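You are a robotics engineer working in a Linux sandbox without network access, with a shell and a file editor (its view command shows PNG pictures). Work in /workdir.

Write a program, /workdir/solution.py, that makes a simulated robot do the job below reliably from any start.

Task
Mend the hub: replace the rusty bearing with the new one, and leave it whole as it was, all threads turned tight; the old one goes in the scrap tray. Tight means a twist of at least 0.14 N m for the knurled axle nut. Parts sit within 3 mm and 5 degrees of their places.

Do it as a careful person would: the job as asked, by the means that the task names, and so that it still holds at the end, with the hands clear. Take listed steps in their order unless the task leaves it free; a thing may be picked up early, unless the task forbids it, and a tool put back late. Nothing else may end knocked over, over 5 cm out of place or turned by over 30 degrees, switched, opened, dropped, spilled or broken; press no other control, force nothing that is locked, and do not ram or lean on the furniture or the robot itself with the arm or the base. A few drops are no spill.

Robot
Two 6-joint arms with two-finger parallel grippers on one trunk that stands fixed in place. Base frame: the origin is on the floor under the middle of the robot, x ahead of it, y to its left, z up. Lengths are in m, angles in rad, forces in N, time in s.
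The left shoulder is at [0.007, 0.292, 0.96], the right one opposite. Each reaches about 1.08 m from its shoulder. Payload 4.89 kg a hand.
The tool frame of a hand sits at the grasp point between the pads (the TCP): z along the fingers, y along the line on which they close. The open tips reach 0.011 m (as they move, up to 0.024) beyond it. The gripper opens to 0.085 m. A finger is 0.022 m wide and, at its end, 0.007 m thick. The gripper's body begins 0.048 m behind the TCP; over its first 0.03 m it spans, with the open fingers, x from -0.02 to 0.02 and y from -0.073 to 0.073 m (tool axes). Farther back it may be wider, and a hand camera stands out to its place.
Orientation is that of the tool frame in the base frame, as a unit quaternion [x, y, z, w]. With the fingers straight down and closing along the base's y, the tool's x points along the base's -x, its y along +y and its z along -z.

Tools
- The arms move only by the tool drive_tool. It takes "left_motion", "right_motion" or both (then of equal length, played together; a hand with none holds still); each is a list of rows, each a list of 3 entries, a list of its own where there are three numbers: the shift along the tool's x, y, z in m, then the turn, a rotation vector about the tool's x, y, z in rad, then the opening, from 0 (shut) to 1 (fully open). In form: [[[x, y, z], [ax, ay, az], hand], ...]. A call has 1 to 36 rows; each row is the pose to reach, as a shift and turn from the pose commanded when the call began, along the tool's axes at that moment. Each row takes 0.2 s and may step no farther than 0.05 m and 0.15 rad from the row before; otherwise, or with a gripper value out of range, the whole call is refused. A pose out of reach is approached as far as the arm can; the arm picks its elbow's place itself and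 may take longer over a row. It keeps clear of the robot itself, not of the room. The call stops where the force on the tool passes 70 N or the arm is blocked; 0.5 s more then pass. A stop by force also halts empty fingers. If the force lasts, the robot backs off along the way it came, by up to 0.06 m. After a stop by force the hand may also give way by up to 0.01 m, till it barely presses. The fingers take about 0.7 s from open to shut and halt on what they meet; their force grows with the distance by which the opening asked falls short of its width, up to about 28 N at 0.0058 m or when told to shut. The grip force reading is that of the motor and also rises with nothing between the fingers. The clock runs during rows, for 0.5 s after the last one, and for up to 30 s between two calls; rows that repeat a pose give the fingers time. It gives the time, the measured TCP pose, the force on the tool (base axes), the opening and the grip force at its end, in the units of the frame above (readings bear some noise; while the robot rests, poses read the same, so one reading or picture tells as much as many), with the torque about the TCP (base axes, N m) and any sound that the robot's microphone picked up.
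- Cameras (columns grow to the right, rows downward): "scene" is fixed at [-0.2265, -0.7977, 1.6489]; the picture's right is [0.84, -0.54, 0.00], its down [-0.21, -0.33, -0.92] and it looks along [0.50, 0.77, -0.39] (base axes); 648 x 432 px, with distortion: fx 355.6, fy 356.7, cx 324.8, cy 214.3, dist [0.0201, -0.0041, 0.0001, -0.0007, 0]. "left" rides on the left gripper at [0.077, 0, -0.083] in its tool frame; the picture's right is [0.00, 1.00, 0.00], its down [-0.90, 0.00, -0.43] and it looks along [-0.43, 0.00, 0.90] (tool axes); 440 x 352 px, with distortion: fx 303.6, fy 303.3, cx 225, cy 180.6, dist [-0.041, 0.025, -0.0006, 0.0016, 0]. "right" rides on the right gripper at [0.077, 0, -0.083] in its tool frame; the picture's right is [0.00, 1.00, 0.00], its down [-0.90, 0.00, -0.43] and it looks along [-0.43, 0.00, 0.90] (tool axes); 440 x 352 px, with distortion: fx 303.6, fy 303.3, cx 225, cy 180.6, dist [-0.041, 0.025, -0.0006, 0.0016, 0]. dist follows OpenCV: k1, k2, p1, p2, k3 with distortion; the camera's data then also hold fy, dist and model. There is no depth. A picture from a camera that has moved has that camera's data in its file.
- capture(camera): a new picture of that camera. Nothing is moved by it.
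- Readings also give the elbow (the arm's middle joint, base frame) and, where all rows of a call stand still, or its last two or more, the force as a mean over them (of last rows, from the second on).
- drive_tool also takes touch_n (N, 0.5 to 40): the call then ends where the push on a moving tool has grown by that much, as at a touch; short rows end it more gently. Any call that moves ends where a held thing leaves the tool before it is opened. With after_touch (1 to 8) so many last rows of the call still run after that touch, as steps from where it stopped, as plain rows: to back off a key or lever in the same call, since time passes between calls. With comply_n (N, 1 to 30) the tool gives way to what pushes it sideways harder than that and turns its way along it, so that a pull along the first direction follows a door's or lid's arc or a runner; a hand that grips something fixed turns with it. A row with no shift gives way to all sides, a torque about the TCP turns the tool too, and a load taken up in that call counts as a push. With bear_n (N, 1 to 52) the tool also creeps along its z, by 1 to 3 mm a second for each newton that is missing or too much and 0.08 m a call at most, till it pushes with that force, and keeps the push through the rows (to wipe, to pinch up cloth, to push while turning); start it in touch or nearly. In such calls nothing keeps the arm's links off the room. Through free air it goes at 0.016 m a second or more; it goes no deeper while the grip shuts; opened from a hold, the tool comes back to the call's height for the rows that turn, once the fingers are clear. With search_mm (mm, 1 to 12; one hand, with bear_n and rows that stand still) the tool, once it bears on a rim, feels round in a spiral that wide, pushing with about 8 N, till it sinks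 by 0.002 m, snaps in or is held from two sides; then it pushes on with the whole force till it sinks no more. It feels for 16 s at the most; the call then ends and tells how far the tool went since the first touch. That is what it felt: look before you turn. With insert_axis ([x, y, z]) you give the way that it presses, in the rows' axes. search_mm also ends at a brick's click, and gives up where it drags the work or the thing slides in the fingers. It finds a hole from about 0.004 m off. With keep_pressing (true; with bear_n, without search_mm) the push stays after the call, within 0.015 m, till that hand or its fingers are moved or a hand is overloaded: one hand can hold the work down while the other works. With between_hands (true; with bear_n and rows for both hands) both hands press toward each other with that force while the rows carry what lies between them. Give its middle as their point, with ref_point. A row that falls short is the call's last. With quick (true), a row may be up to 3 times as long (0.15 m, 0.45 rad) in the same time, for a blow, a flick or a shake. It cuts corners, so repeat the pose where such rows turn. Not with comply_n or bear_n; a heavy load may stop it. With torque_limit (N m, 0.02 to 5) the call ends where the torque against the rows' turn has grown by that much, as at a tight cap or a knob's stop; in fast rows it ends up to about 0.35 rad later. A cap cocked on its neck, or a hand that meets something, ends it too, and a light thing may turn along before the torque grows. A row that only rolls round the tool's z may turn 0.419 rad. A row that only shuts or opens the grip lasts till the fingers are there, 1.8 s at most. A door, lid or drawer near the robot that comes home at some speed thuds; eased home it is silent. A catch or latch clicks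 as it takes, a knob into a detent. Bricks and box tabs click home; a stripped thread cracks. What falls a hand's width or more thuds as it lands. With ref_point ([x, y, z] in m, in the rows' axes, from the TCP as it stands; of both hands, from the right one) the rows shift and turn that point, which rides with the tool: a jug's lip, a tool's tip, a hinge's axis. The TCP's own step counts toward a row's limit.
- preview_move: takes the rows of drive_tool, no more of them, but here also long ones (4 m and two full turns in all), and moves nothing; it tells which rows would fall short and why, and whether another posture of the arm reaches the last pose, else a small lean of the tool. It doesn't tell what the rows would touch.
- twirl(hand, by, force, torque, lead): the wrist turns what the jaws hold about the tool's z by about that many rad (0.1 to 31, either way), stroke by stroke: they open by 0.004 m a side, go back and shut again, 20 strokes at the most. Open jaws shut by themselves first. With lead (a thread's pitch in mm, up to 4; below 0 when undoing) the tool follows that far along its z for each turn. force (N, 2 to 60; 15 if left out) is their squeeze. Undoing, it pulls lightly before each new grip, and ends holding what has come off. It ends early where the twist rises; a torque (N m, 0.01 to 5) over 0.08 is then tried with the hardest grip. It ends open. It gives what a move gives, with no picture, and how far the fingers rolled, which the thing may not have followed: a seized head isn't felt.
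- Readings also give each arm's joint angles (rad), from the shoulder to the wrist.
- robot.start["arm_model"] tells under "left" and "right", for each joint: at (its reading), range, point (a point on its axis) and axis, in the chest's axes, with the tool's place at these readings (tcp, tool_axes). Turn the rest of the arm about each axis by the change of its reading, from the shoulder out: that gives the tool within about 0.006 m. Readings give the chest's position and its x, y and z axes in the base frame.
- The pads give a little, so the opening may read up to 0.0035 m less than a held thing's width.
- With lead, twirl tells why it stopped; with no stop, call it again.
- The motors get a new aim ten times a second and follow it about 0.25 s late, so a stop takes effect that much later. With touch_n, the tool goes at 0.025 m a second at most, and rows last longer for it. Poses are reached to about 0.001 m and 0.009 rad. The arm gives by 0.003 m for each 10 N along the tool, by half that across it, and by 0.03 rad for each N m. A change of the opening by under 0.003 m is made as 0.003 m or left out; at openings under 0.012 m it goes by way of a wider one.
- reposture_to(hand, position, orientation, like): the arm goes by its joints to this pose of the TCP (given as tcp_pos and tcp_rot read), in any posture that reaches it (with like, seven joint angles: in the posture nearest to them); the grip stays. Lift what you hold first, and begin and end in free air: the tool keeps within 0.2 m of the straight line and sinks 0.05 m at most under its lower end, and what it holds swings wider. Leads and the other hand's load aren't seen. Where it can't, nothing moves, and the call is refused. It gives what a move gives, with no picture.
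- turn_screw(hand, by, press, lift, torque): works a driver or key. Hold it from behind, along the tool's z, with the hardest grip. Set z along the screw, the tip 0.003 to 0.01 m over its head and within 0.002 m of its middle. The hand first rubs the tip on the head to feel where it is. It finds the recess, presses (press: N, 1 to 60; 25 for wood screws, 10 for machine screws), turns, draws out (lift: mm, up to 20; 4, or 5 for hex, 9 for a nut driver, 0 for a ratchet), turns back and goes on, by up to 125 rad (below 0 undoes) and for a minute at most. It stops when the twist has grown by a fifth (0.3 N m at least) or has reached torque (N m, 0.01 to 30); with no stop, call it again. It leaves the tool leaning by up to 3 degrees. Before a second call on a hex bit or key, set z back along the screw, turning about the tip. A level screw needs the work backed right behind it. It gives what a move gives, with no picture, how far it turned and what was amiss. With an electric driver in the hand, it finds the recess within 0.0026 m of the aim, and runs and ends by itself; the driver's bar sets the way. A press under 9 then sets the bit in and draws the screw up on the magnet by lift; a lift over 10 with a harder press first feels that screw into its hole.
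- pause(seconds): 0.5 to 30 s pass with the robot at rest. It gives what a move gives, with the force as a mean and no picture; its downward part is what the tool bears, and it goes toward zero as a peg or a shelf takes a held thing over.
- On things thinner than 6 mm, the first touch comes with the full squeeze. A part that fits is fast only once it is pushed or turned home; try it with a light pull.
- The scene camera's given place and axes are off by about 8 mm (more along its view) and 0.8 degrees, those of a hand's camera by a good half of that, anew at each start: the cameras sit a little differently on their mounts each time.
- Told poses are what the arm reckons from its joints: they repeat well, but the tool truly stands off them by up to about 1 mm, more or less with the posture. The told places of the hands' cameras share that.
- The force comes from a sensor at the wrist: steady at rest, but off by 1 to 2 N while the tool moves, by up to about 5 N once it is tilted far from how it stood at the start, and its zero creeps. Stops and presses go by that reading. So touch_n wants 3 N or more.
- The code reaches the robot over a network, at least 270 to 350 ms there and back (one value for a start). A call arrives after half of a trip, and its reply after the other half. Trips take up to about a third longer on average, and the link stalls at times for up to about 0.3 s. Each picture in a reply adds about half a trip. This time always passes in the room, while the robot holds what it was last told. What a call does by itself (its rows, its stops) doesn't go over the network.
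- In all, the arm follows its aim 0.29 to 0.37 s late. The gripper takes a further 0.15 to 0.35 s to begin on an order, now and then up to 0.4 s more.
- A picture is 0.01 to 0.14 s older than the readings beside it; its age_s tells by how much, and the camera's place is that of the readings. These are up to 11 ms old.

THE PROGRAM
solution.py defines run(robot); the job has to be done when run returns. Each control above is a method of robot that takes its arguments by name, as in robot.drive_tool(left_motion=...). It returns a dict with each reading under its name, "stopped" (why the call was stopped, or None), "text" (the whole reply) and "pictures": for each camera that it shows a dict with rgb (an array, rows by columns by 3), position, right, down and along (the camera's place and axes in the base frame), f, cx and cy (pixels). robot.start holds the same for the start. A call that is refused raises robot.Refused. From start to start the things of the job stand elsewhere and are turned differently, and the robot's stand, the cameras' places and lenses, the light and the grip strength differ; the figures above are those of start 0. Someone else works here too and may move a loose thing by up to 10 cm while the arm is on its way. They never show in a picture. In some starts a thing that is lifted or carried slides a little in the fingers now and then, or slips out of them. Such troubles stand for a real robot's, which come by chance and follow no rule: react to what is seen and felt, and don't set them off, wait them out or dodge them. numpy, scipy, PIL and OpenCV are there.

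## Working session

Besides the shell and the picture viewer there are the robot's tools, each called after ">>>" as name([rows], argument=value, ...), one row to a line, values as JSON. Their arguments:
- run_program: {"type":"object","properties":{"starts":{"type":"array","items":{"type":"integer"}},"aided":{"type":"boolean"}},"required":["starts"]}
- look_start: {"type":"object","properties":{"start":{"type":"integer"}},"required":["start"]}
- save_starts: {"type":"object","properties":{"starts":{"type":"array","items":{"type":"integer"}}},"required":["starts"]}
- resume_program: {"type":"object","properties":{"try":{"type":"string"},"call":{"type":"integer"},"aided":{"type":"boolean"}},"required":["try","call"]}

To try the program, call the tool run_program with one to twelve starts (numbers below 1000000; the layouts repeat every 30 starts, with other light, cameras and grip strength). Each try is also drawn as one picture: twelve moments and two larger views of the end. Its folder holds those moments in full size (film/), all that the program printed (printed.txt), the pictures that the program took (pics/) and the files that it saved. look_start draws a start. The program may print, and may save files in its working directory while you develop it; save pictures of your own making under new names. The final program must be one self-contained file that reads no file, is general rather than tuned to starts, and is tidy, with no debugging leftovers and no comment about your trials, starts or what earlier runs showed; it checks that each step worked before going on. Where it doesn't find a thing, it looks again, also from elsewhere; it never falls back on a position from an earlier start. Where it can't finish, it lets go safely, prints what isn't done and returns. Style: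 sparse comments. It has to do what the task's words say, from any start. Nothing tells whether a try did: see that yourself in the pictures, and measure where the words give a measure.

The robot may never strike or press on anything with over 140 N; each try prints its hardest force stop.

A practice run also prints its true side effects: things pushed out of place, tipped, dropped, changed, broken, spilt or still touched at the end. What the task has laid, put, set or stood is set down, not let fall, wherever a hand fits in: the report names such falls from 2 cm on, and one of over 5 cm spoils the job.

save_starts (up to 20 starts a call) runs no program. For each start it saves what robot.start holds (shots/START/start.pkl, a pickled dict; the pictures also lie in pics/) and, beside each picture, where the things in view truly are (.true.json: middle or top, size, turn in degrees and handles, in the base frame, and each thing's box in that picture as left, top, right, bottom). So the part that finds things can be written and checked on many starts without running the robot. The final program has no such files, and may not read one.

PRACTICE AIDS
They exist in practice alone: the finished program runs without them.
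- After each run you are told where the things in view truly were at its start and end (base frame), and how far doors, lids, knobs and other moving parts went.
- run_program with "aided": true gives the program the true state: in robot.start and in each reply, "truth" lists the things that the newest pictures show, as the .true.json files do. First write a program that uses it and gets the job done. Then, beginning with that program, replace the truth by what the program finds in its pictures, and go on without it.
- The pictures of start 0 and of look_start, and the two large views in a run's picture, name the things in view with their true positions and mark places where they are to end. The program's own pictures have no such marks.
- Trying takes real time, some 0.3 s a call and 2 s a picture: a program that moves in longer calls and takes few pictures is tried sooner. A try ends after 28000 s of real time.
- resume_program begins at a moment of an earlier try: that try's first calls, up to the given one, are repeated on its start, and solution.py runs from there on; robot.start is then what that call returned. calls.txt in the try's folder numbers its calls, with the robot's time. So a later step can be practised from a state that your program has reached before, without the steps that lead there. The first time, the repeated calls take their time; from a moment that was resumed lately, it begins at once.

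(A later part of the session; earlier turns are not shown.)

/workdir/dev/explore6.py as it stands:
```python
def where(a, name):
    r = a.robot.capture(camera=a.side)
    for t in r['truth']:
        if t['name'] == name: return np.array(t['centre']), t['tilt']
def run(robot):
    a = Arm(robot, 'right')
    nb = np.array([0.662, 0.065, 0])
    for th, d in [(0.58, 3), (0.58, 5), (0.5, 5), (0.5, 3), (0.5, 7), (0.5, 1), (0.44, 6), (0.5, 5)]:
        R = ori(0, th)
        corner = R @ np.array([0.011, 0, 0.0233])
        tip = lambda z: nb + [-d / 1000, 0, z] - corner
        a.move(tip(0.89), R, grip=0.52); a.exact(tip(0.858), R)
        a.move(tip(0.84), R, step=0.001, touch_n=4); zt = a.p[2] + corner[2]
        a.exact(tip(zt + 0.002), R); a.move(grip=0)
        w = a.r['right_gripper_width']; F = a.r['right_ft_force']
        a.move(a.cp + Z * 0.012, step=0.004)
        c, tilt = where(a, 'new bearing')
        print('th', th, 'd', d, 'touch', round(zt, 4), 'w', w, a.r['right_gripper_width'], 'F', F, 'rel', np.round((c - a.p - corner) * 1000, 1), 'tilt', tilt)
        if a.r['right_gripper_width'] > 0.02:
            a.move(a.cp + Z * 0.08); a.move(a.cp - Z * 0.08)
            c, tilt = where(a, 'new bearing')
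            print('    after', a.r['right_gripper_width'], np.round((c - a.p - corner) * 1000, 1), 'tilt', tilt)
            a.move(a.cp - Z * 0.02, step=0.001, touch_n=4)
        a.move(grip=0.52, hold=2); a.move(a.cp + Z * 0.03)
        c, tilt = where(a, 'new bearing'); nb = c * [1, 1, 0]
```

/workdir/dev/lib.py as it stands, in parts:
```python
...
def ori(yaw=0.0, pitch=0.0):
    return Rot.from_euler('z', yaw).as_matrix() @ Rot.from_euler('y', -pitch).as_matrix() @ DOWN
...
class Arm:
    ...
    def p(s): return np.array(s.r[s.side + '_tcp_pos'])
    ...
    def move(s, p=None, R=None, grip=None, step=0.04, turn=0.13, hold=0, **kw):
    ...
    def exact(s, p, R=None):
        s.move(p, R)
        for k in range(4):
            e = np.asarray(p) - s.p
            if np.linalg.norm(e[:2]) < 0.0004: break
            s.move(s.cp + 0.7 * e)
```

>>> resume_program(try="007_start14", call=230, aided=true)

```text
start 14: the program crashed; ended at 782 s after 14 calls; force stops 0; side effects: hb bearing is still touched; picture: runs/008_start14/film.png
truly, at the start (base frame, m): new bearing middle [0.662, 0.065, 0.855], turned -167.0 degrees; hub shell middle [0.64, -0.11, 0.932], turned -90.0 degrees; dust cover middle [0.64, -0.11, 0.972], turned -90.0 degrees; knurled axle nut middle [0.64, -0.11, 0.986], turned -90.0 degrees; scrap top [0.68, -0.3, 0.854], turned -90.0 degrees; scrap tray middle [0.68, -0.3, 0.861], turned -90.0 degrees; axle vise middle [0.64, -0.11, 0.922], turned -90.0 degrees; tumble dryer power button middle [0.439, -0.26, 0.76], slid to -0.0 (shut 0.0, open 0.002)
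truly, at the end (base frame, m): 
truly, parts that move: tumble dryer power button slides from 0 (shut) to 2 (open) mm: -0 at the start, -0 to -0 on the way, -0 at the end; tumble dryer program dial turns from 0 (shut) to 315 (open) degrees: -0 at the start, -0 to -0 on the way, -0 at the end; tumble dryer water tank slides from 0 (shut) to 200 (open) mm: 0 at the start, 0 to 0 on the way, 0 at the end; washing machine start button slides from 0 (shut) to 2 (open) mm: -0 at the start, -0 to -0 on the way, -0 at the end; washing machine power button slides from 0 (shut) to 2 (open) mm: -0 at the start, -0 to -0 on the way, -0 at the end
Traceback (most recent call last):
  File "solution.py", line 72, in run
    c, tilt = where(a, 'new bearing')
    ^^^^^^^
TypeError: cannot unpack non-iterable NoneType object
```

```bash
cd /workdir; d=$(ls -d runs/* | tail -1); echo $d; cut -c1-190 $d/printed.txt | grep -v 'stopped in row.*touch'
```

```text
runs/008_start14
Traceback (most recent call last):
  File "solution.py", line 72, in run
    c, tilt = where(a, 'new bearing')
    ^^^^^^^
TypeError: cannot unpack non-iterable NoneType object
```

```bash
cd /workdir; python3 - <<'EOF'
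s=open('dev/explore6.py').read()
s=s.replace("""    r = a.robot.capture(camera=a.side)
    for t in r['truth']:
        if t['name'] == name: return np.array(t['centre']), t['tilt']
""","""    for cam in (a.side, 'scene'):
        r = a.robot.capture(camera=cam)
        for t in r['truth']:
            if t['name'] == name: return np.array(t['centre']), t['tilt']
    return np.array([0.662, 0.065, np.nan]), None
""").replace("nb = c * [1, 1, 0]","nb = np.array([*c[:2], 0])").replace("a.move(a.cp + Z * 0.03)","a.move(a.cp + Z * 0.07)")
open('dev/explore6.py','w').write(s)
EOF
cat dev/lib.py dev/explore6.py > solution.py
```

```text
(no output)
```

>>> resume_program(try="007_start14", call=230, aided=true)

```text
start 14: the program ran to its end; ended at 954 s after 145 calls; force stops 0; side effects: none; picture: runs/009_start14/film.png
truly, at the start (base frame, m): new bearing middle [0.662, 0.065, 0.855], turned -167.0 degrees; hub shell middle [0.64, -0.11, 0.932], turned -90.0 degrees; dust cover middle [0.64, -0.11, 0.972], turned -90.0 degrees; knurled axle nut middle [0.64, -0.11, 0.986], turned -90.0 degrees; scrap top [0.68, -0.3, 0.854], turned -90.0 degrees; scrap tray middle [0.68, -0.3, 0.861], turned -90.0 degrees; axle vise middle [0.64, -0.11, 0.922], turned -90.0 degrees; tumble dryer power button middle [0.439, -0.26, 0.76], slid to -0.0 (shut 0.0, open 0.002)
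truly, at the end (base frame, m): 
truly, parts that move: tumble dryer power button slides from 0 (shut) to 2 (open) mm: -0 at the start, -0 to -0 on the way, -0 at the end
th 0.58 d 3 touch 0.8485 w 0.0313 0.0313 F [0.6, 0.1, 0.8] rel [3.  0.2 nan] tilt None
    after 0.0313 [2.8 0.2 nan] tilt None
th 0.58 d 5 touch 0.8486 w 0.0313 0.0313 F [1.1, 0.5, 0.7] rel [4.8 0.2 nan] tilt None
    after 0.0313 [5.1 0.1 nan] tilt None
th 0.5 d 5 touch 0.8483 w 0.0308 0.0308 F [0.8, 0.2, 1.1] rel [5.5 0.  nan] tilt None
STOP stopped in row 2 (right hand): the held thing left the tool; the commanded pose is now the measured one [0.6551 0.0641 0.9682]
    after 0.0 [5.7 0.7 nan] tilt None
th 0.5 d 3 touch 0.8484 w 0.0 0.0 F [0.8, 0.4, 0.9] rel [ 2.5 -0.1  nan] tilt None
th 0.5 d 7 touch 0.8484 w 0.0 0.0 F [0.5, 0.2, 1.5] rel [6.6 0.  nan] tilt None
th 0.5 d 1 touch 0.8484 w 0.0 0.0 F [0.6, -0.7, 2.5] rel [1.5 0.6 nan] tilt None
th 0.44 d 6 touch 0.8484 w 0.0 0.0 F [0.6, 0.7, 0.8] rel [5.6 0.4 nan] tilt None
th 0.5 d 5 touch 0.8485 w 0.0 0.0 F [0.4, 0.6, 0.6] rel [4.4 0.6 nan] tilt None
```

```bash
cd /workdir; d=$(ls -d runs/* | tail -1); echo $d; cut -c1-190 $d/printed.txt | grep -v 'stopped in row.*touch'
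```

```text
runs/009_start14
th 0.58 d 3 touch 0.8485 w 0.0313 0.0313 F [0.6, 0.1, 0.8] rel [3.  0.2 nan] tilt None
    after 0.0313 [2.8 0.2 nan] tilt None
th 0.58 d 5 touch 0.8486 w 0.0313 0.0313 F [1.1, 0.5, 0.7] rel [4.8 0.2 nan] tilt None
    after 0.0313 [5.1 0.1 nan] tilt None
th 0.5 d 5 touch 0.8483 w 0.0308 0.0308 F [0.8, 0.2, 1.1] rel [5.5 0.  nan] tilt None
STOP stopped in row 2 (right hand): the held thing left the tool; the commanded pose is now the measured one [0.6551 0.0641 0.9682]
    after 0.0 [5.7 0.7 nan] tilt None
th 0.5 d 3 touch 0.8484 w 0.0 0.0 F [0.8, 0.4, 0.9] rel [ 2.5 -0.1  nan] tilt None
th 0.5 d 7 touch 0.8484 w 0.0 0.0 F [0.5, 0.2, 1.5] rel [6.6 0.  nan] tilt None
th 0.5 d 1 touch 0.8484 w 0.0 0.0 F [0.6, -0.7, 2.5] rel [1.5 0.6 nan] tilt None
th 0.44 d 6 touch 0.8484 w 0.0 0.0 F [0.6, 0.7, 0.8] rel [5.6 0.4 nan] tilt None
th 0.5 d 5 touch 0.8485 w 0.0 0.0 F [0.4, 0.6, 0.6] rel [4.4 0.6 nan] tilt None
```

```bash
cd /workdir; python3 - <<'EOF'
import cv2,glob,numpy as np
fs=sorted(glob.glob('runs/009_start14/pics/*right.png'))
print([f[-13:-10] for f in fs])
sel=fs[1:11]
o=[cv2.resize(cv2.imread(f)[60:320,95:355],None,fx=1.45,fy=1.45,interpolation=cv2.INTER_CUBIC) for f in sel]
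cv2.imwrite('/tmp/b.png',np.clip(255*(np.vstack([np.hstack(o[:5]),np.hstack(o[5:])])/255.)**0.6,0,255).astype(np.uint8))
EOF
```

```text
['265', '277', '281', '286', '294', '298', '303', '315', '319', '324', '340', '344', '354', '358', '373', '377', '393', '397', '405', '409']
```

View /tmp/b.png

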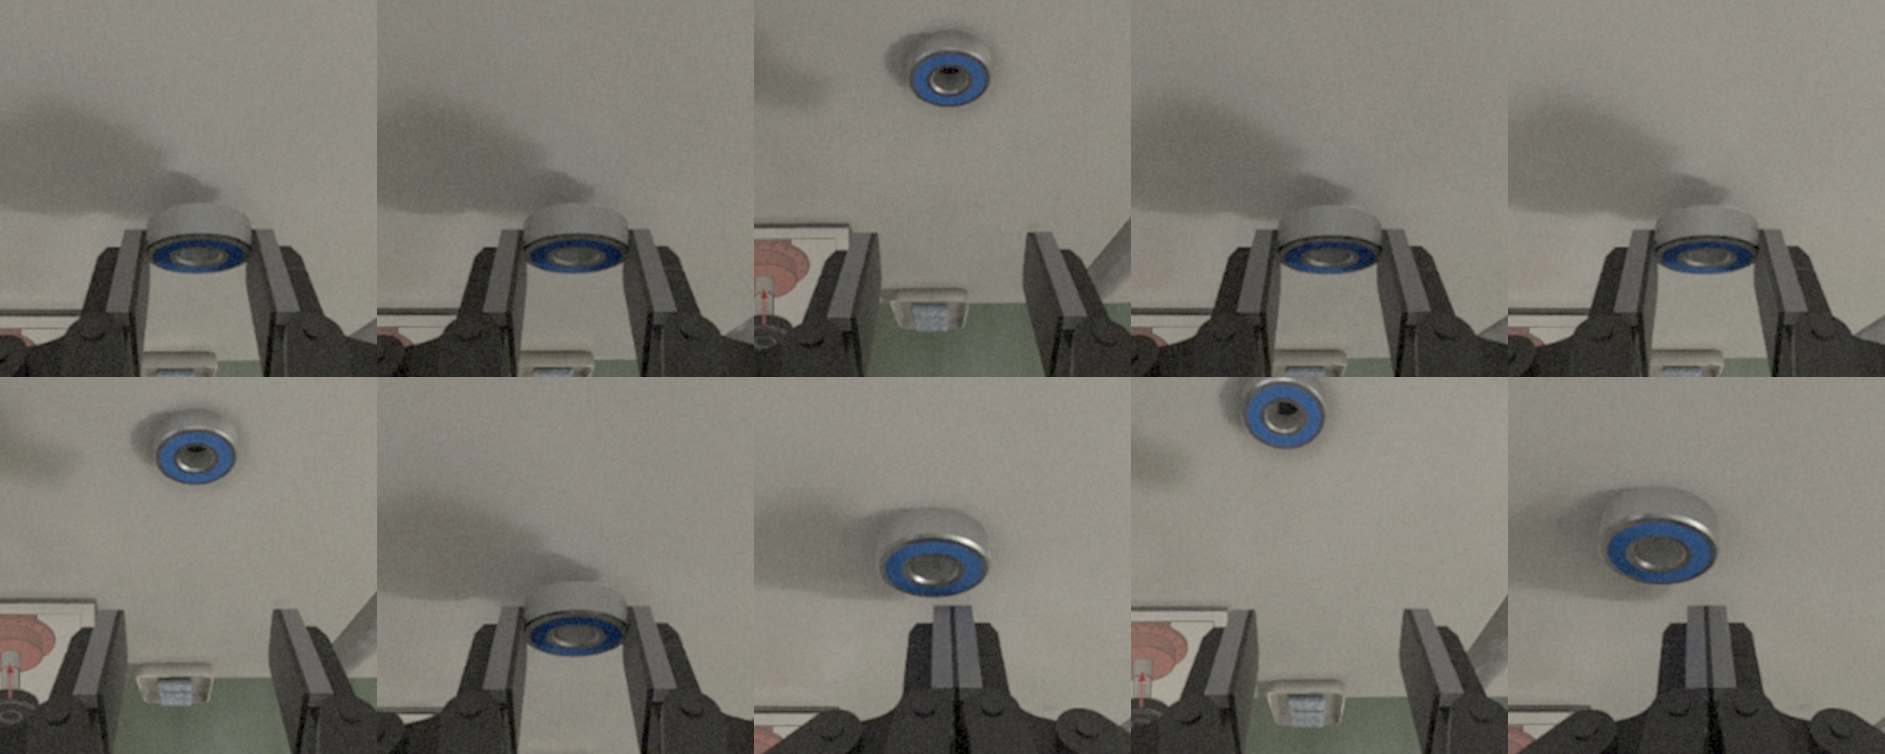

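```bash
cd /workdir; cat > dev/explore7.py <<'EOF'
def where(a, name):
    for cam in (a.side, 'scene'):
        r = a.robot.capture(camera=cam)
        for t in r['truth']:
            if t['name'] == name: return np.array(t['centre']), t['tilt'], t['yaw']
    return None, None, None
def run(robot):
    a = Arm(robot, 'right'); l = Arm(robot, 'left')
    l.move([0.38, 0.5, 1.2])
    nb = np.array([t['centre'] for t in robot.start['truth'] if t['name'] == 'new bearing'][0]) * [1, 1, 0]
    a.move(nb + Z * 1.1, ori()); a.move(nb + Z * 0.95, ori(), grip=0.52)
    for th, d in [(0.58, 3), (0, 11), (0.5, 5), (0.58, 1), (0.5, 3), (0, 11), (0.58, 5), (0.5, 1), (0.58, 3), (0.5, 5)]:
        c, tilt, yaw = where(a, 'new bearing')
        if c is None: print('unseen'); return
        nb = np.array([*c[:2], 0])
        R = ori(0, th)
        corner = R @ np.array([0.011, 0, 0.0233])
        tip = lambda z: nb + [-d / 1000, 0, z] - corner
        a.move(tip(0.89), R, grip=0.52); a.exact(tip(0.856), R)
        a.move(tip(0.84), R, step=0.001, touch_n=4); zt = a.p[2] + corner[2]
        a.exact(tip(zt + 0.002), R); a.move(grip=0)
        w = a.r['right_gripper_width']; g = a.r['right_grasp_force']
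        a.move(a.cp + Z * 0.12)
        c, tilt, _ = where(a, 'new bearing')
        print('th', th, 'd', d, 'yaw', yaw, 'touch', round(zt, 4), 'w', w, a.r['right_gripper_width'], 'g', g, 'rel', None if c is None else np.round((c - a.p - corner) * 1000, 1), 'tilt', tilt)
        if a.r['right_gripper_width'] > 0.02:
            a.move(tip(0.86))
            a.move(a.cp - Z * 0.02, step=0.001, touch_n=4)
        a.move(grip=0.52, hold=2); a.move(nb + Z * 0.95, ori())
EOF
cat dev/lib.py dev/explore7.py > solution.py
```

```text
(no output)
```

>>> run_program(starts=[14,15,28,26], aided=true)

```text
start 14: the program ran to its end; ended at 233 s after 149 calls; force stops 0; side effects: none; picture: runs/010_start14/film.png
truly, at the start (base frame, m): new bearing middle [0.662, 0.065, 0.855], turned -167.0 degrees; hub shell middle [0.64, -0.11, 0.932], turned -90.0 degrees; dust cover middle [0.64, -0.11, 0.972], turned -90.0 degrees; knurled axle nut middle [0.64, -0.11, 0.986], turned -90.0 degrees; scrap top [0.68, -0.3, 0.854], turned -90.0 degrees; scrap tray middle [0.68, -0.3, 0.861], turned -90.0 degrees; axle vise middle [0.64, -0.11, 0.922], turned -90.0 degrees; tumble dryer power button middle [0.439, -0.26, 0.76], slid to -0.0 (shut 0.0, open 0.002)
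truly, at the end (base frame, m): new bearing middle [0.662, 0.07, 0.855], turned -165.0 degrees; hub shell middle [0.64, -0.11, 0.932], turned -90.0 degrees; dust cover middle [0.64, -0.11, 0.972], turned -90.0 degrees; knurled axle nut middle [0.64, -0.11, 0.986], turned -90.0 degrees; scrap top [0.68, -0.3, 0.854], turned -90.0 degrees; axle vise middle [0.64, -0.11, 0.922], turned -90.0 degrees; tumble dryer water tank middle [0.513, 0.078, 0.768], slid to 0.0 (shut 0.0, open 0.2); laundry tablet middle [0.977, 0.05, 0.862], turned 90.0 degrees; tumble dryer program dial middle [0.431, -0.105, 0.776], turned to -0.0 degrees (shut 0.0, open 315.0); washing machine start button middle [0.464, 0.275, 0.76], slid to -0.0 (shut 0.0, open 0.002); leaflet middle [0.899, -0.2, 0.978], turned -90.0 degrees; tablet tray middle [1.01, 0.05, 0.857], turned 90.0 degrees; scrap tray middle [0.68, -0.3, 0.861], turned -90.0 degrees; washing machine power button middle [0.464, 0.38, 0.76], slid to -0.0 (shut 0.0, open 0.002); tumble dryer power button middle [0.439, -0.26, 0.76], slid to -0.0 (shut 0.0, open 0.002)
truly, parts that move: tumble dryer power button slides from 0 (shut) to 2 (open) mm: -0 at the start, -0 to -0 on the way, -0 at the end; tumble dryer water tank slides from 0 (shut) to 200 (open) mm: 0 at the start, 0 to 0 on the way, 0 at the end; tumble dryer program dial turns from 0 (shut) to 315 (open) degrees: -0 at the start, -0 to -0 on the way, -0 at the end; washing machine start button slides from 0 (shut) to 2 (open) mm: -0 at the start, -0 to -0 on the way, -0 at the end; washing machine power button slides from 0 (shut) to 2 (open) mm: -0 at the start, -0 to -0 on the way, -0 at the end
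th 0.58 d 3 yaw -167.0 touch 0.8483 w 0.0313 0.0313 g 37.0 rel [3.6 0.  4.7] tilt 0
th 0 d 11 yaw -167.0 touch 0.8481 w 0.0313 0.0313 g 36.8 rel [11.1 -0.3  5.7] tilt 0
th 0.5 d 5 yaw -166.0 touch 0.8484 w 0.0308 0.0308 g 36.8 rel [4.  0.  5.1] tilt 0
STOP stopped in row 3 (right hand): the held thing left the tool; the commanded pose is now the measured one [0.657  0.0643 0.9958]
th 0.58 d 1 yaw -165.0 touch 0.8486 w 0.0308 0.0 g 36.8 rel [   0.4    4.7 -115.3] tilt 0
th 0.5 d 3 yaw -170.0 touch 0.8484 w 0.0316 0.0316 g 36.9 rel [2.7 0.1 4.3] tilt 0
th 0 d 11 yaw -170.0 touch 0.8483 w 0.0313 0.0313 g 36.6 rel [11.2  0.1  5. ] tilt 0
STOP stopped in row 3 (right hand): the held thing left the tool; the commanded pose is now the measured one [0.6513 0.0692 0.996 ]
th 0.58 d 5 yaw -169.0 touch 0.8486 w 0.0313 0.0 g 36.7 rel [   5.1    1.8 -115.5] tilt 0
STOP stopped in row 3 (right hand): the held thing left the tool; the commanded pose is now the measured one [0.6574 0.0707 0.9961]
th 0.5 d 1 yaw -165.0 touch 0.8485 w 0.0308 0.0 g 36.5 rel [   3.1    0.3 -115.4] tilt 0
th 0.58 d 3 yaw -165.0 touch 0.8487 w 0.0308 0.0308 g 37.4 rel [2.7 0.2 4. ] tilt 0
th 0.5 d 5 yaw -165.0 touch 0.8484 w 0.0308 0.0308 g 36.6 rel [ 4.8 -0.4  4. ] tilt 0

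start 15: the program ran to its end; ended at 129 s after 79 calls; force stops 0; side effects: none; picture: runs/010_start15/film.png
truly, at the start (base frame, m): new bearing middle [0.632, 0.057, 0.855], turned 48.0 degrees; hub shell middle [0.64, -0.11, 0.932], turned -90.0 degrees; dust cover middle [0.64, -0.11, 0.972], turned -90.0 degrees; knurled axle nut middle [0.64, -0.11, 0.986], turned -90.0 degrees; scrap top [0.68, -0.3, 0.854], turned -90.0 degrees; scrap tray middle [0.68, -0.3, 0.861], turned -90.0 degrees; axle vise middle [0.64, -0.11, 0.922], turned -90.0 degrees; tumble dryer power button middle [0.439, -0.26, 0.76], slid to -0.0 (shut 0.0, open 0.002); tumble dryer start button middle [0.439, -0.365, 0.76], slid to -0.0 (shut 0.0, open 0.002); foot pump pedal middle [0.45, -0.59, 0.867], turned to -0.0 degrees (shut 0.0, open 24.0); tumble dryer program dial middle [0.431, -0.105, 0.776], turned to -0.0 degrees (shut 0.0, open 315.0)
truly, at the end (base frame, m): 
truly, parts that move: tumble dryer power button slides from 0 (shut) to 2 (open) mm: -0 at the start, -0 to -0 on the way, -0 at the end; tumble dryer start button slides from 0 (shut) to 2 (open) mm: -0 at the start, -0 to -0 on the way, -0 at the end; foot pump pedal turns from 0 (shut) to 24 (open) degrees: -0 at the start, -0 to -0 on the way, -0 at the end; tumble dryer program dial turns from 0 (shut) to 315 (open) degrees: -0 at the start, -0 to -0 on the way, -0 at the end; tumble dryer water tank slides from 0 (shut) to 200 (open) mm: 0 at the start, 0 to 0 on the way, 0 at the end; washing machine start button slides from 0 (shut) to 2 (open) mm: -0 at the start, -0 to -0 on the way, -0 at the end; washing machine power button slides from 0 (shut) to 2 (open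) mm: -0 at the start, -0 to -0 on the way, -0 at the end
th 0.58 d 3 yaw 48.0 touch 0.8494 w 0.0312 0.0312 g 43.1 rel [ 3.  -0.9  3.4] tilt 0
th 0 d 11 yaw 47.0 touch 0.8492 w 0.0312 0.0312 g 43.8 rel [10.7  0.   3.8] tilt 0
STOP stopped in row 3 (right hand): the held thing left the tool; the commanded pose is now the measured one [0.6248 0.0567 0.9968]
th 0.5 d 5 yaw 46.0 touch 0.8493 w 0.0312 0.0 g 44.0 rel [  38.7    1.3 -116.1] tilt 180
th 0.58 d 1 yaw 120.0 touch 0.8494 w 0.032 0.032 g 43.7 rel [ 0.1 -0.4  4.5] tilt 180
th 0.5 d 3 yaw 120.0 touch 0.8493 w 0.032 0.032 g 44.1 rel [ 4.  -0.6  3.6] tilt 180
unseen

start 28: the program ran to its end; ended at 256 s after 161 calls; force stops 0; side effects: none; picture: runs/010_start28/film.png
truly, at the start (base frame, m): new bearing middle [0.61, 0.036, 0.855], turned -33.0 degrees; hub shell middle [0.59, -0.11, 0.932], turned -90.0 degrees; dust cover middle [0.59, -0.11, 0.972], turned -90.0 degrees; knurled axle nut middle [0.59, -0.11, 0.986], turned -90.0 degrees; scrap top [0.63, -0.3, 0.854], turned -90.0 degrees; scrap tray middle [0.63, -0.3, 0.861], turned -90.0 degrees; foot pump pedal middle [0.4, -0.59, 0.867], turned to -0.0 degrees (shut 0.0, open 24.0); axle vise middle [0.59, -0.11, 0.922], turned -90.0 degrees; leaflet middle [0.849, -0.2, 0.978], turned -90.0 degrees; tumble dryer start button middle [0.389, -0.365, 0.76], slid to -0.0 (shut 0.0, open 0.002)
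truly, at the end (base frame, m): new bearing middle [0.61, 0.034, 0.855], turned -35.0 degrees; hub shell middle [0.59, -0.11, 0.932], turned -90.0 degrees; dust cover middle [0.59, -0.11, 0.972], turned -90.0 degrees; knurled axle nut middle [0.59, -0.11, 0.986], turned -90.0 degrees; scrap top [0.63, -0.3, 0.854], turned -90.0 degrees; axle vise middle [0.59, -0.11, 0.922], turned -90.0 degrees; tumble dryer water tank middle [0.463, 0.078, 0.768], slid to 0.0 (shut 0.0, open 0.2); tumble dryer program dial middle [0.381, -0.105, 0.776], turned to -0.0 degrees (shut 0.0, open 315.0); laundry tablet middle [0.927, 0.05, 0.862], turned 90.0 degrees; leaflet middle [0.849, -0.2, 0.978], turned -90.0 degrees; scrap tray middle [0.63, -0.3, 0.861], turned -90.0 degrees; laundry tablet middle [0.96, 0.05, 0.862], turned 90.0 degrees; washing machine start button middle [0.414, 0.275, 0.76], slid to -0.0 (shut 0.0, open 0.002); tablet tray middle [0.96, 0.05, 0.857], turned 90.0 degrees; laundry tablet middle [0.993, 0.05, 0.862], turned 90.0 degrees; tumble dryer power button middle [0.389, -0.26, 0.76], slid to -0.0 (shut 0.0, open 0.002)
truly, parts that move: foot pump pedal turns from 0 (shut) to 24 (open) degrees: -0 at the start, -0 to -0 on the way, -0 at the end; tumble dryer start button slides from 0 (shut) to 2 (open) mm: -0 at the start, -0 to -0 on the way, -0 at the end; tumble dryer water tank slides from 0 (shut) to 200 (open) mm: 0 at the start, 0 to 0 on the way, 0 at the end; tumble dryer program dial turns from 0 (shut) to 315 (open) degrees: -0 at the start, -0 to -0 on the way, -0 at the end; washing machine start button slides from 0 (shut) to 2 (open) mm: -0 at the start, -0 to -0 on the way, -0 at the end; tumble dryer power button slides from 0 (shut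) to 2 (open) mm: -0 at the start, -0 to -0 on the way, -0 at the end
th 0.58 d 3 yaw -33.0 touch 0.8491 w 0.032 0.032 g 40.8 rel [2.4 0.5 4.2] tilt 0
th 0 d 11 yaw -33.0 touch 0.8489 w 0.032 0.032 g 40.7 rel [11.1 -0.1  4.6] tilt 0
th 0.5 d 5 yaw -34.0 touch 0.8491 w 0.032 0.032 g 40.4 rel [5.3 0.5 3.9] tilt 0
th 0.58 d 1 yaw -34.0 touch 0.8491 w 0.032 0.032 g 40.2 rel [1.3 0.2 3.5] tilt 0
th 0.5 d 3 yaw -34.0 touch 0.8488 w 0.032 0.032 g 40.8 rel [3.3 0.3 3.7] tilt 0
th 0 d 11 yaw -34.0 touch 0.8487 w 0.032 0.032 g 40.6 rel [11.7 -0.4  4.2] tilt 0
th 0.58 d 5 yaw -34.0 touch 0.8492 w 0.032 0.032 g 40.5 rel [5.1 0.6 4.5] tilt 0
th 0.5 d 1 yaw -34.0 touch 0.8492 w 0.032 0.032 g 41.3 rel [-0.1 -0.1  3.3] tilt 0
th 0.58 d 3 yaw -34.0 touch 0.8491 w 0.032 0.032 g 40.7 rel [2.7 0.3 4.7] tilt 0
th 0.5 d 5 yaw -34.0 touch 0.8491 w 0.032 0.032 g 40.2 rel [4.7 0.2 4.5] tilt 0

start 26: the program ran to its end; ended at 243 s after 144 calls; force stops 0; side effects: none; picture: runs/010_start26/film.png
truly, at the start (base frame, m): new bearing middle [0.741, 0.03, 0.855], turned -38.0 degrees; hub shell middle [0.74, -0.11, 0.932], turned -90.0 degrees; dust cover middle [0.74, -0.11, 0.972], turned -90.0 degrees; knurled axle nut middle [0.74, -0.11, 0.986], turned -90.0 degrees; scrap top [0.78, -0.3, 0.854], turned -90.0 degrees; tumble dryer water tank middle [0.613, 0.078, 0.768], slid to 0.0 (shut 0.0, open 0.2); tumble dryer power button middle [0.539, -0.26, 0.76], slid to -0.0 (shut 0.0, open 0.002); axle vise middle [0.74, -0.11, 0.922], turned -90.0 degrees; tumble dryer program dial middle [0.531, -0.105, 0.776], turned to -0.0 degrees (shut 0.0, open 315.0); washing machine start button middle [0.564, 0.275, 0.76], slid to -0.0 (shut 0.0, open 0.002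); scrap tray middle [0.78, -0.3, 0.861], turned -90.0 degrees; tumble dryer start button middle [0.539, -0.365, 0.76], slid to -0.0 (shut 0.0, open 0.002)
truly, at the end (base frame, m): new bearing middle [0.744, 0.027, 0.855], turned -43.0 degrees; hub shell middle [0.74, -0.11, 0.932], turned -90.0 degrees; dust cover middle [0.74, -0.11, 0.972], turned -90.0 degrees; knurled axle nut middle [0.74, -0.11, 0.986], turned -90.0 degrees; scrap top [0.78, -0.3, 0.854], turned -90.0 degrees; axle vise middle [0.74, -0.11, 0.922], turned -90.0 degrees; tumble dryer water tank middle [0.613, 0.078, 0.768], slid to 0.0 (shut 0.0, open 0.2); tumble dryer program dial middle [0.531, -0.105, 0.776], turned to -0.0 degrees (shut 0.0, open 315.0); leaflet middle [0.991, -0.202, 0.978], turned -90.0 degrees; scrap tray middle [0.78, -0.3, 0.861], turned -90.0 degrees; washing machine start button middle [0.564, 0.275, 0.76], slid to -0.0 (shut 0.0, open 0.002); tumble dryer power button middle [0.539, -0.26, 0.76], slid to -0.0 (shut 0.0, open 0.002); washing machine power button middle [0.564, 0.38, 0.76], slid to -0.0 (shut 0.0, open 0.002)
truly, parts that move: tumble dryer water tank slides from 0 (shut) to 200 (open) mm: 0 at the start, 0 to 0 on the way, 0 at the end; tumble dryer power button slides from 0 (shut) to 2 (open) mm: -0 at the start, -0 to -0 on the way, -0 at the end; tumble dryer program dial turns from 0 (shut) to 315 (open) degrees: -0 at the start, -0 to -0 on the way, -0 at the end; washing machine start button slides from 0 (shut) to 2 (open) mm: -0 at the start, -0 to -0 on the way, -0 at the end; tumble dryer start button slides from 0 (shut) to 2 (open) mm: -0 at the start, -0 to -0 on the way, -0 at the end; washing machine power button slides from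 0 (shut) to 2 (open) mm: -0 at the start, -0 to -0 on the way, -0 at the end
th 0.58 d 3 yaw -38.0 touch 0.8489 w 0.0317 0.0317 g 38.0 rel [3.9 0.  2.9] tilt 0
th 0 d 11 yaw -39.0 touch 0.8488 w 0.0317 0.0317 g 37.3 rel [11.3 -0.7  4.9] tilt 0
th 0.5 d 5 yaw -39.0 touch 0.849 w 0.0317 0.0317 g 37.6 rel [ 4.8 -0.8  4.8] tilt 0
th 0.58 d 1 yaw -39.0 touch 0.849 w 0.0317 0.0317 g 37.8 rel [0.4 0.  3.4] tilt 0
th 0.5 d 3 yaw -40.0 touch 0.8489 w 0.0317 0.0317 g 37.6 rel [2.8 0.1 4.7] tilt 0
th 0 d 11 yaw -40.0 touch 0.8489 w 0.0312 0.0312 g 37.2 rel [11.   0.5  4.3] tilt 0
th 0.58 d 5 yaw -41.0 touch 0.849 w 0.0312 0.0312 g 38.0 rel [ 5.1 -0.1  3.4] tilt 0
th 0.5 d 1 yaw -41.0 touch 0.8491 w 0.0312 0.0312 g 38.2 rel [-0.3  0.2  3.8] tilt 0
th 0.58 d 3 yaw -42.0 touch 0.8489 w 0.0312 0.0312 g 38.3 rel [ 2.5 -0.3  4.6] tilt 0
th 0.5 d 5 yaw -42.0 touch 0.8489 w 0.0312 0.0312 g 37.9 rel [5.7 0.4 4.4] tilt 0
```

```bash
cd /workdir; for d in $(ls -d runs/* | tail -4); do echo $d; cut -c1-150 $d/printed.txt | grep -v 'stopped in row.*touch'; done
```

```text
runs/010_start14
th 0.58 d 3 yaw -167.0 touch 0.8483 w 0.0313 0.0313 g 37.0 rel [3.6 0.  4.7] tilt 0
th 0 d 11 yaw -167.0 touch 0.8481 w 0.0313 0.0313 g 36.8 rel [11.1 -0.3  5.7] tilt 0
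th 0.5 d 5 yaw -166.0 touch 0.8484 w 0.0308 0.0308 g 36.8 rel [4.  0.  5.1] tilt 0
STOP stopped in row 3 (right hand): the held thing left the tool; the commanded pose is now the measured one [0.657  0.0643 0.9958]
th 0.58 d 1 yaw -165.0 touch 0.8486 w 0.0308 0.0 g 36.8 rel [   0.4    4.7 -115.3] tilt 0
th 0.5 d 3 yaw -170.0 touch 0.8484 w 0.0316 0.0316 g 36.9 rel [2.7 0.1 4.3] tilt 0
th 0 d 11 yaw -170.0 touch 0.8483 w 0.0313 0.0313 g 36.6 rel [11.2  0.1  5. ] tilt 0
STOP stopped in row 3 (right hand): the held thing left the tool; the commanded pose is now the measured one [0.6513 0.0692 0.996 ]
th 0.58 d 5 yaw -169.0 touch 0.8486 w 0.0313 0.0 g 36.7 rel [   5.1    1.8 -115.5] tilt 0
STOP stopped in row 3 (right hand): the held thing left the tool; the commanded pose is now the measured one [0.6574 0.0707 0.9961]
th 0.5 d 1 yaw -165.0 touch 0.8485 w 0.0308 0.0 g 36.5 rel [   3.1    0.3 -115.4] tilt 0
th 0.58 d 3 yaw -165.0 touch 0.8487 w 0.0308 0.0308 g 37.4 rel [2.7 0.2 4. ] tilt 0
th 0.5 d 5 yaw -165.0 touch 0.8484 w 0.0308 0.0308 g 36.6 rel [ 4.8 -0.4  4. ] tilt 0
runs/010_start15
th 0.58 d 3 yaw 48.0 touch 0.8494 w 0.0312 0.0312 g 43.1 rel [ 3.  -0.9  3.4] tilt 0
th 0 d 11 yaw 47.0 touch 0.8492 w 0.0312 0.0312 g 43.8 rel [10.7  0.   3.8] tilt 0
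STOP stopped in row 3 (right hand): the held thing left the tool; the commanded pose is now the measured one [0.6248 0.0567 0.9968]
th 0.5 d 5 yaw 46.0 touch 0.8493 w 0.0312 0.0 g 44.0 rel [  38.7    1.3 -116.1] tilt 180
th 0.58 d 1 yaw 120.0 touch 0.8494 w 0.032 0.032 g 43.7 rel [ 0.1 -0.4  4.5] tilt 180
th 0.5 d 3 yaw 120.0 touch 0.8493 w 0.032 0.032 g 44.1 rel [ 4.  -0.6  3.6] tilt 180
unseen
runs/010_start26
th 0.58 d 3 yaw -38.0 touch 0.8489 w 0.0317 0.0317 g 38.0 rel [3.9 0.  2.9] tilt 0
th 0 d 11 yaw -39.0 touch 0.8488 w 0.0317 0.0317 g 37.3 rel [11.3 -0.7  4.9] tilt 0
th 0.5 d 5 yaw -39.0 touch 0.849 w 0.0317 0.0317 g 37.6 rel [ 4.8 -0.8  4.8] tilt 0
th 0.58 d 1 yaw -39.0 touch 0.849 w 0.0317 0.0317 g 37.8 rel [0.4 0.  3.4] tilt 0
th 0.5 d 3 yaw -40.0 touch 0.8489 w 0.0317 0.0317 g 37.6 rel [2.8 0.1 4.7] tilt 0
th 0 d 11 yaw -40.0 touch 0.8489 w 0.0312 0.0312 g 37.2 rel [11.   0.5  4.3] tilt 0
th 0.58 d 5 yaw -41.0 touch 0.849 w 0.0312 0.0312 g 38.0 rel [ 5.1 -0.1  3.4] tilt 0
th 0.5 d 1 yaw -41.0 touch 0.8491 w 0.0312 0.0312 g 38.2 rel [-0.3  0.2  3.8] tilt 0
th 0.58 d 3 yaw -42.0 touch 0.8489 w 0.0312 0.0312 g 38.3 rel [ 2.5 -0.3  4.6] tilt 0
th 0.5 d 5 yaw -42.0 touch 0.8489 w 0.0312 0.0312 g 37.9 rel [5.7 0.4 4.4] tilt 0
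runs/010_start28
th 0.58 d 3 yaw -33.0 touch 0.8491 w 0.032 0.032 g 40.8 rel [2.4 0.5 4.2] tilt 0
th 0 d 11 yaw -33.0 touch 0.8489 w 0.032 0.032 g 40.7 rel [11.1 -0.1  4.6] tilt 0
th 0.5 d 5 yaw -34.0 touch 0.8491 w 0.032 0.032 g 40.4 rel [5.3 0.5 3.9] tilt 0
th 0.58 d 1 yaw -34.0 touch 0.8491 w 0.032 0.032 g 40.2 rel [1.3 0.2 3.5] tilt 0
th 0.5 d 3 yaw -34.0 touch 0.8488 w 0.032 0.032 g 40.8 rel [3.3 0.3 3.7] tilt 0
th 0 d 11 yaw -34.0 touch 0.8487 w 0.032 0.032 g 40.6 rel [11.7 -0.4  4.2] tilt 0
th 0.58 d 5 yaw -34.0 touch 0.8492 w 0.032 0.032 g 40.5 rel [5.1 0.6 4.5] tilt 0
th 0.5 d 1 yaw -34.0 touch 0.8492 w 0.032 0.032 g 41.3 rel [-0.1 -0.1  3.3] tilt 0
th 0.58 d 3 yaw -34.0 touch 0.8491 w 0.032 0.032 g 40.7 rel [2.7 0.3 4.7] tilt 0
th 0.5 d 5 yaw -34.0 touch 0.8491 w 0.032 0.032 g 40.2 rel [4.7 0.2 4.5] tilt 0
```

```bash
cd /workdir; cat > dev/explore8.py <<'EOF'
def where(a, name):
    for k in range(3):
        r = a.robot.capture(camera=a.side)
        for t in r['truth']:
            if t['name'] == name: return np.array(t['centre']), t['tilt'], t['yaw']
        a.move(a.cp + [-0.01, 0, 0.06])
    return None, None, None
def run(robot):
    a = Arm(robot, 'right'); l = Arm(robot, 'left')
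    l.move([0.38, 0.5, 1.2])
    nb = np.array([t['centre'] for t in robot.start['truth'] if t['name'] == 'new bearing'][0]) * [1, 1, 0]
    home = nb.copy()
    a.move(nb + Z * 1.1, ori()); a.move(nb + Z * 0.95, ori(), grip=0.52)
    out = []
    for th, d, step in [(0, 11, 0.04), (0.55, 3, 0.005), (0.55, 3, 0.04)] * 6:
        c, tilt, yaw = where(a, 'new bearing')
        if c is None or tilt not in (0, 180) or c[2] > 0.857: print('unseen', c, tilt); break
        moved = np.round((c - nb)[:2] * 1000)
        nb = np.array([*c[:2], 0])
        R = ori(0, th)
        corner = R @ np.array([0.011, 0, 0.0233])
        tip = lambda z: nb + [-d / 1000, 0, z] - corner
        a.move(tip(0.89), R, grip=0.52); a.move(tip(0.856), R)
        a.move(tip(0.84), R, step=0.001, touch_n=4); zt = a.p[2] + corner[2]
        a.exact(tip(zt + 0.002), R); a.move(grip=0)
        w = a.r['right_gripper_width']; z0 = a.p[2]
        a.move(a.cp + Z * 0.12, step=step)
        w2 = a.r['right_gripper_width']; h = a.p[2] - z0; dz = None
        if w2 > 0.02:
            a.move(tip(0.86), step=step)
            a.move(a.cp - Z * 0.02, step=0.001, touch_n=4); dz = round((a.p[2] - z0) * 1000, 1)
        print('R th', th, 'step', step, 'moved', moved, 'tilt', tilt, 'w', w, w2, 'h', round(h, 3), 'dz', dz)
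        a.move(grip=0.52, hold=2); a.move(nb + Z * 0.95, ori())
EOF
cat dev/lib.py dev/explore8.py > solution.py
```

```text
(no output)
```

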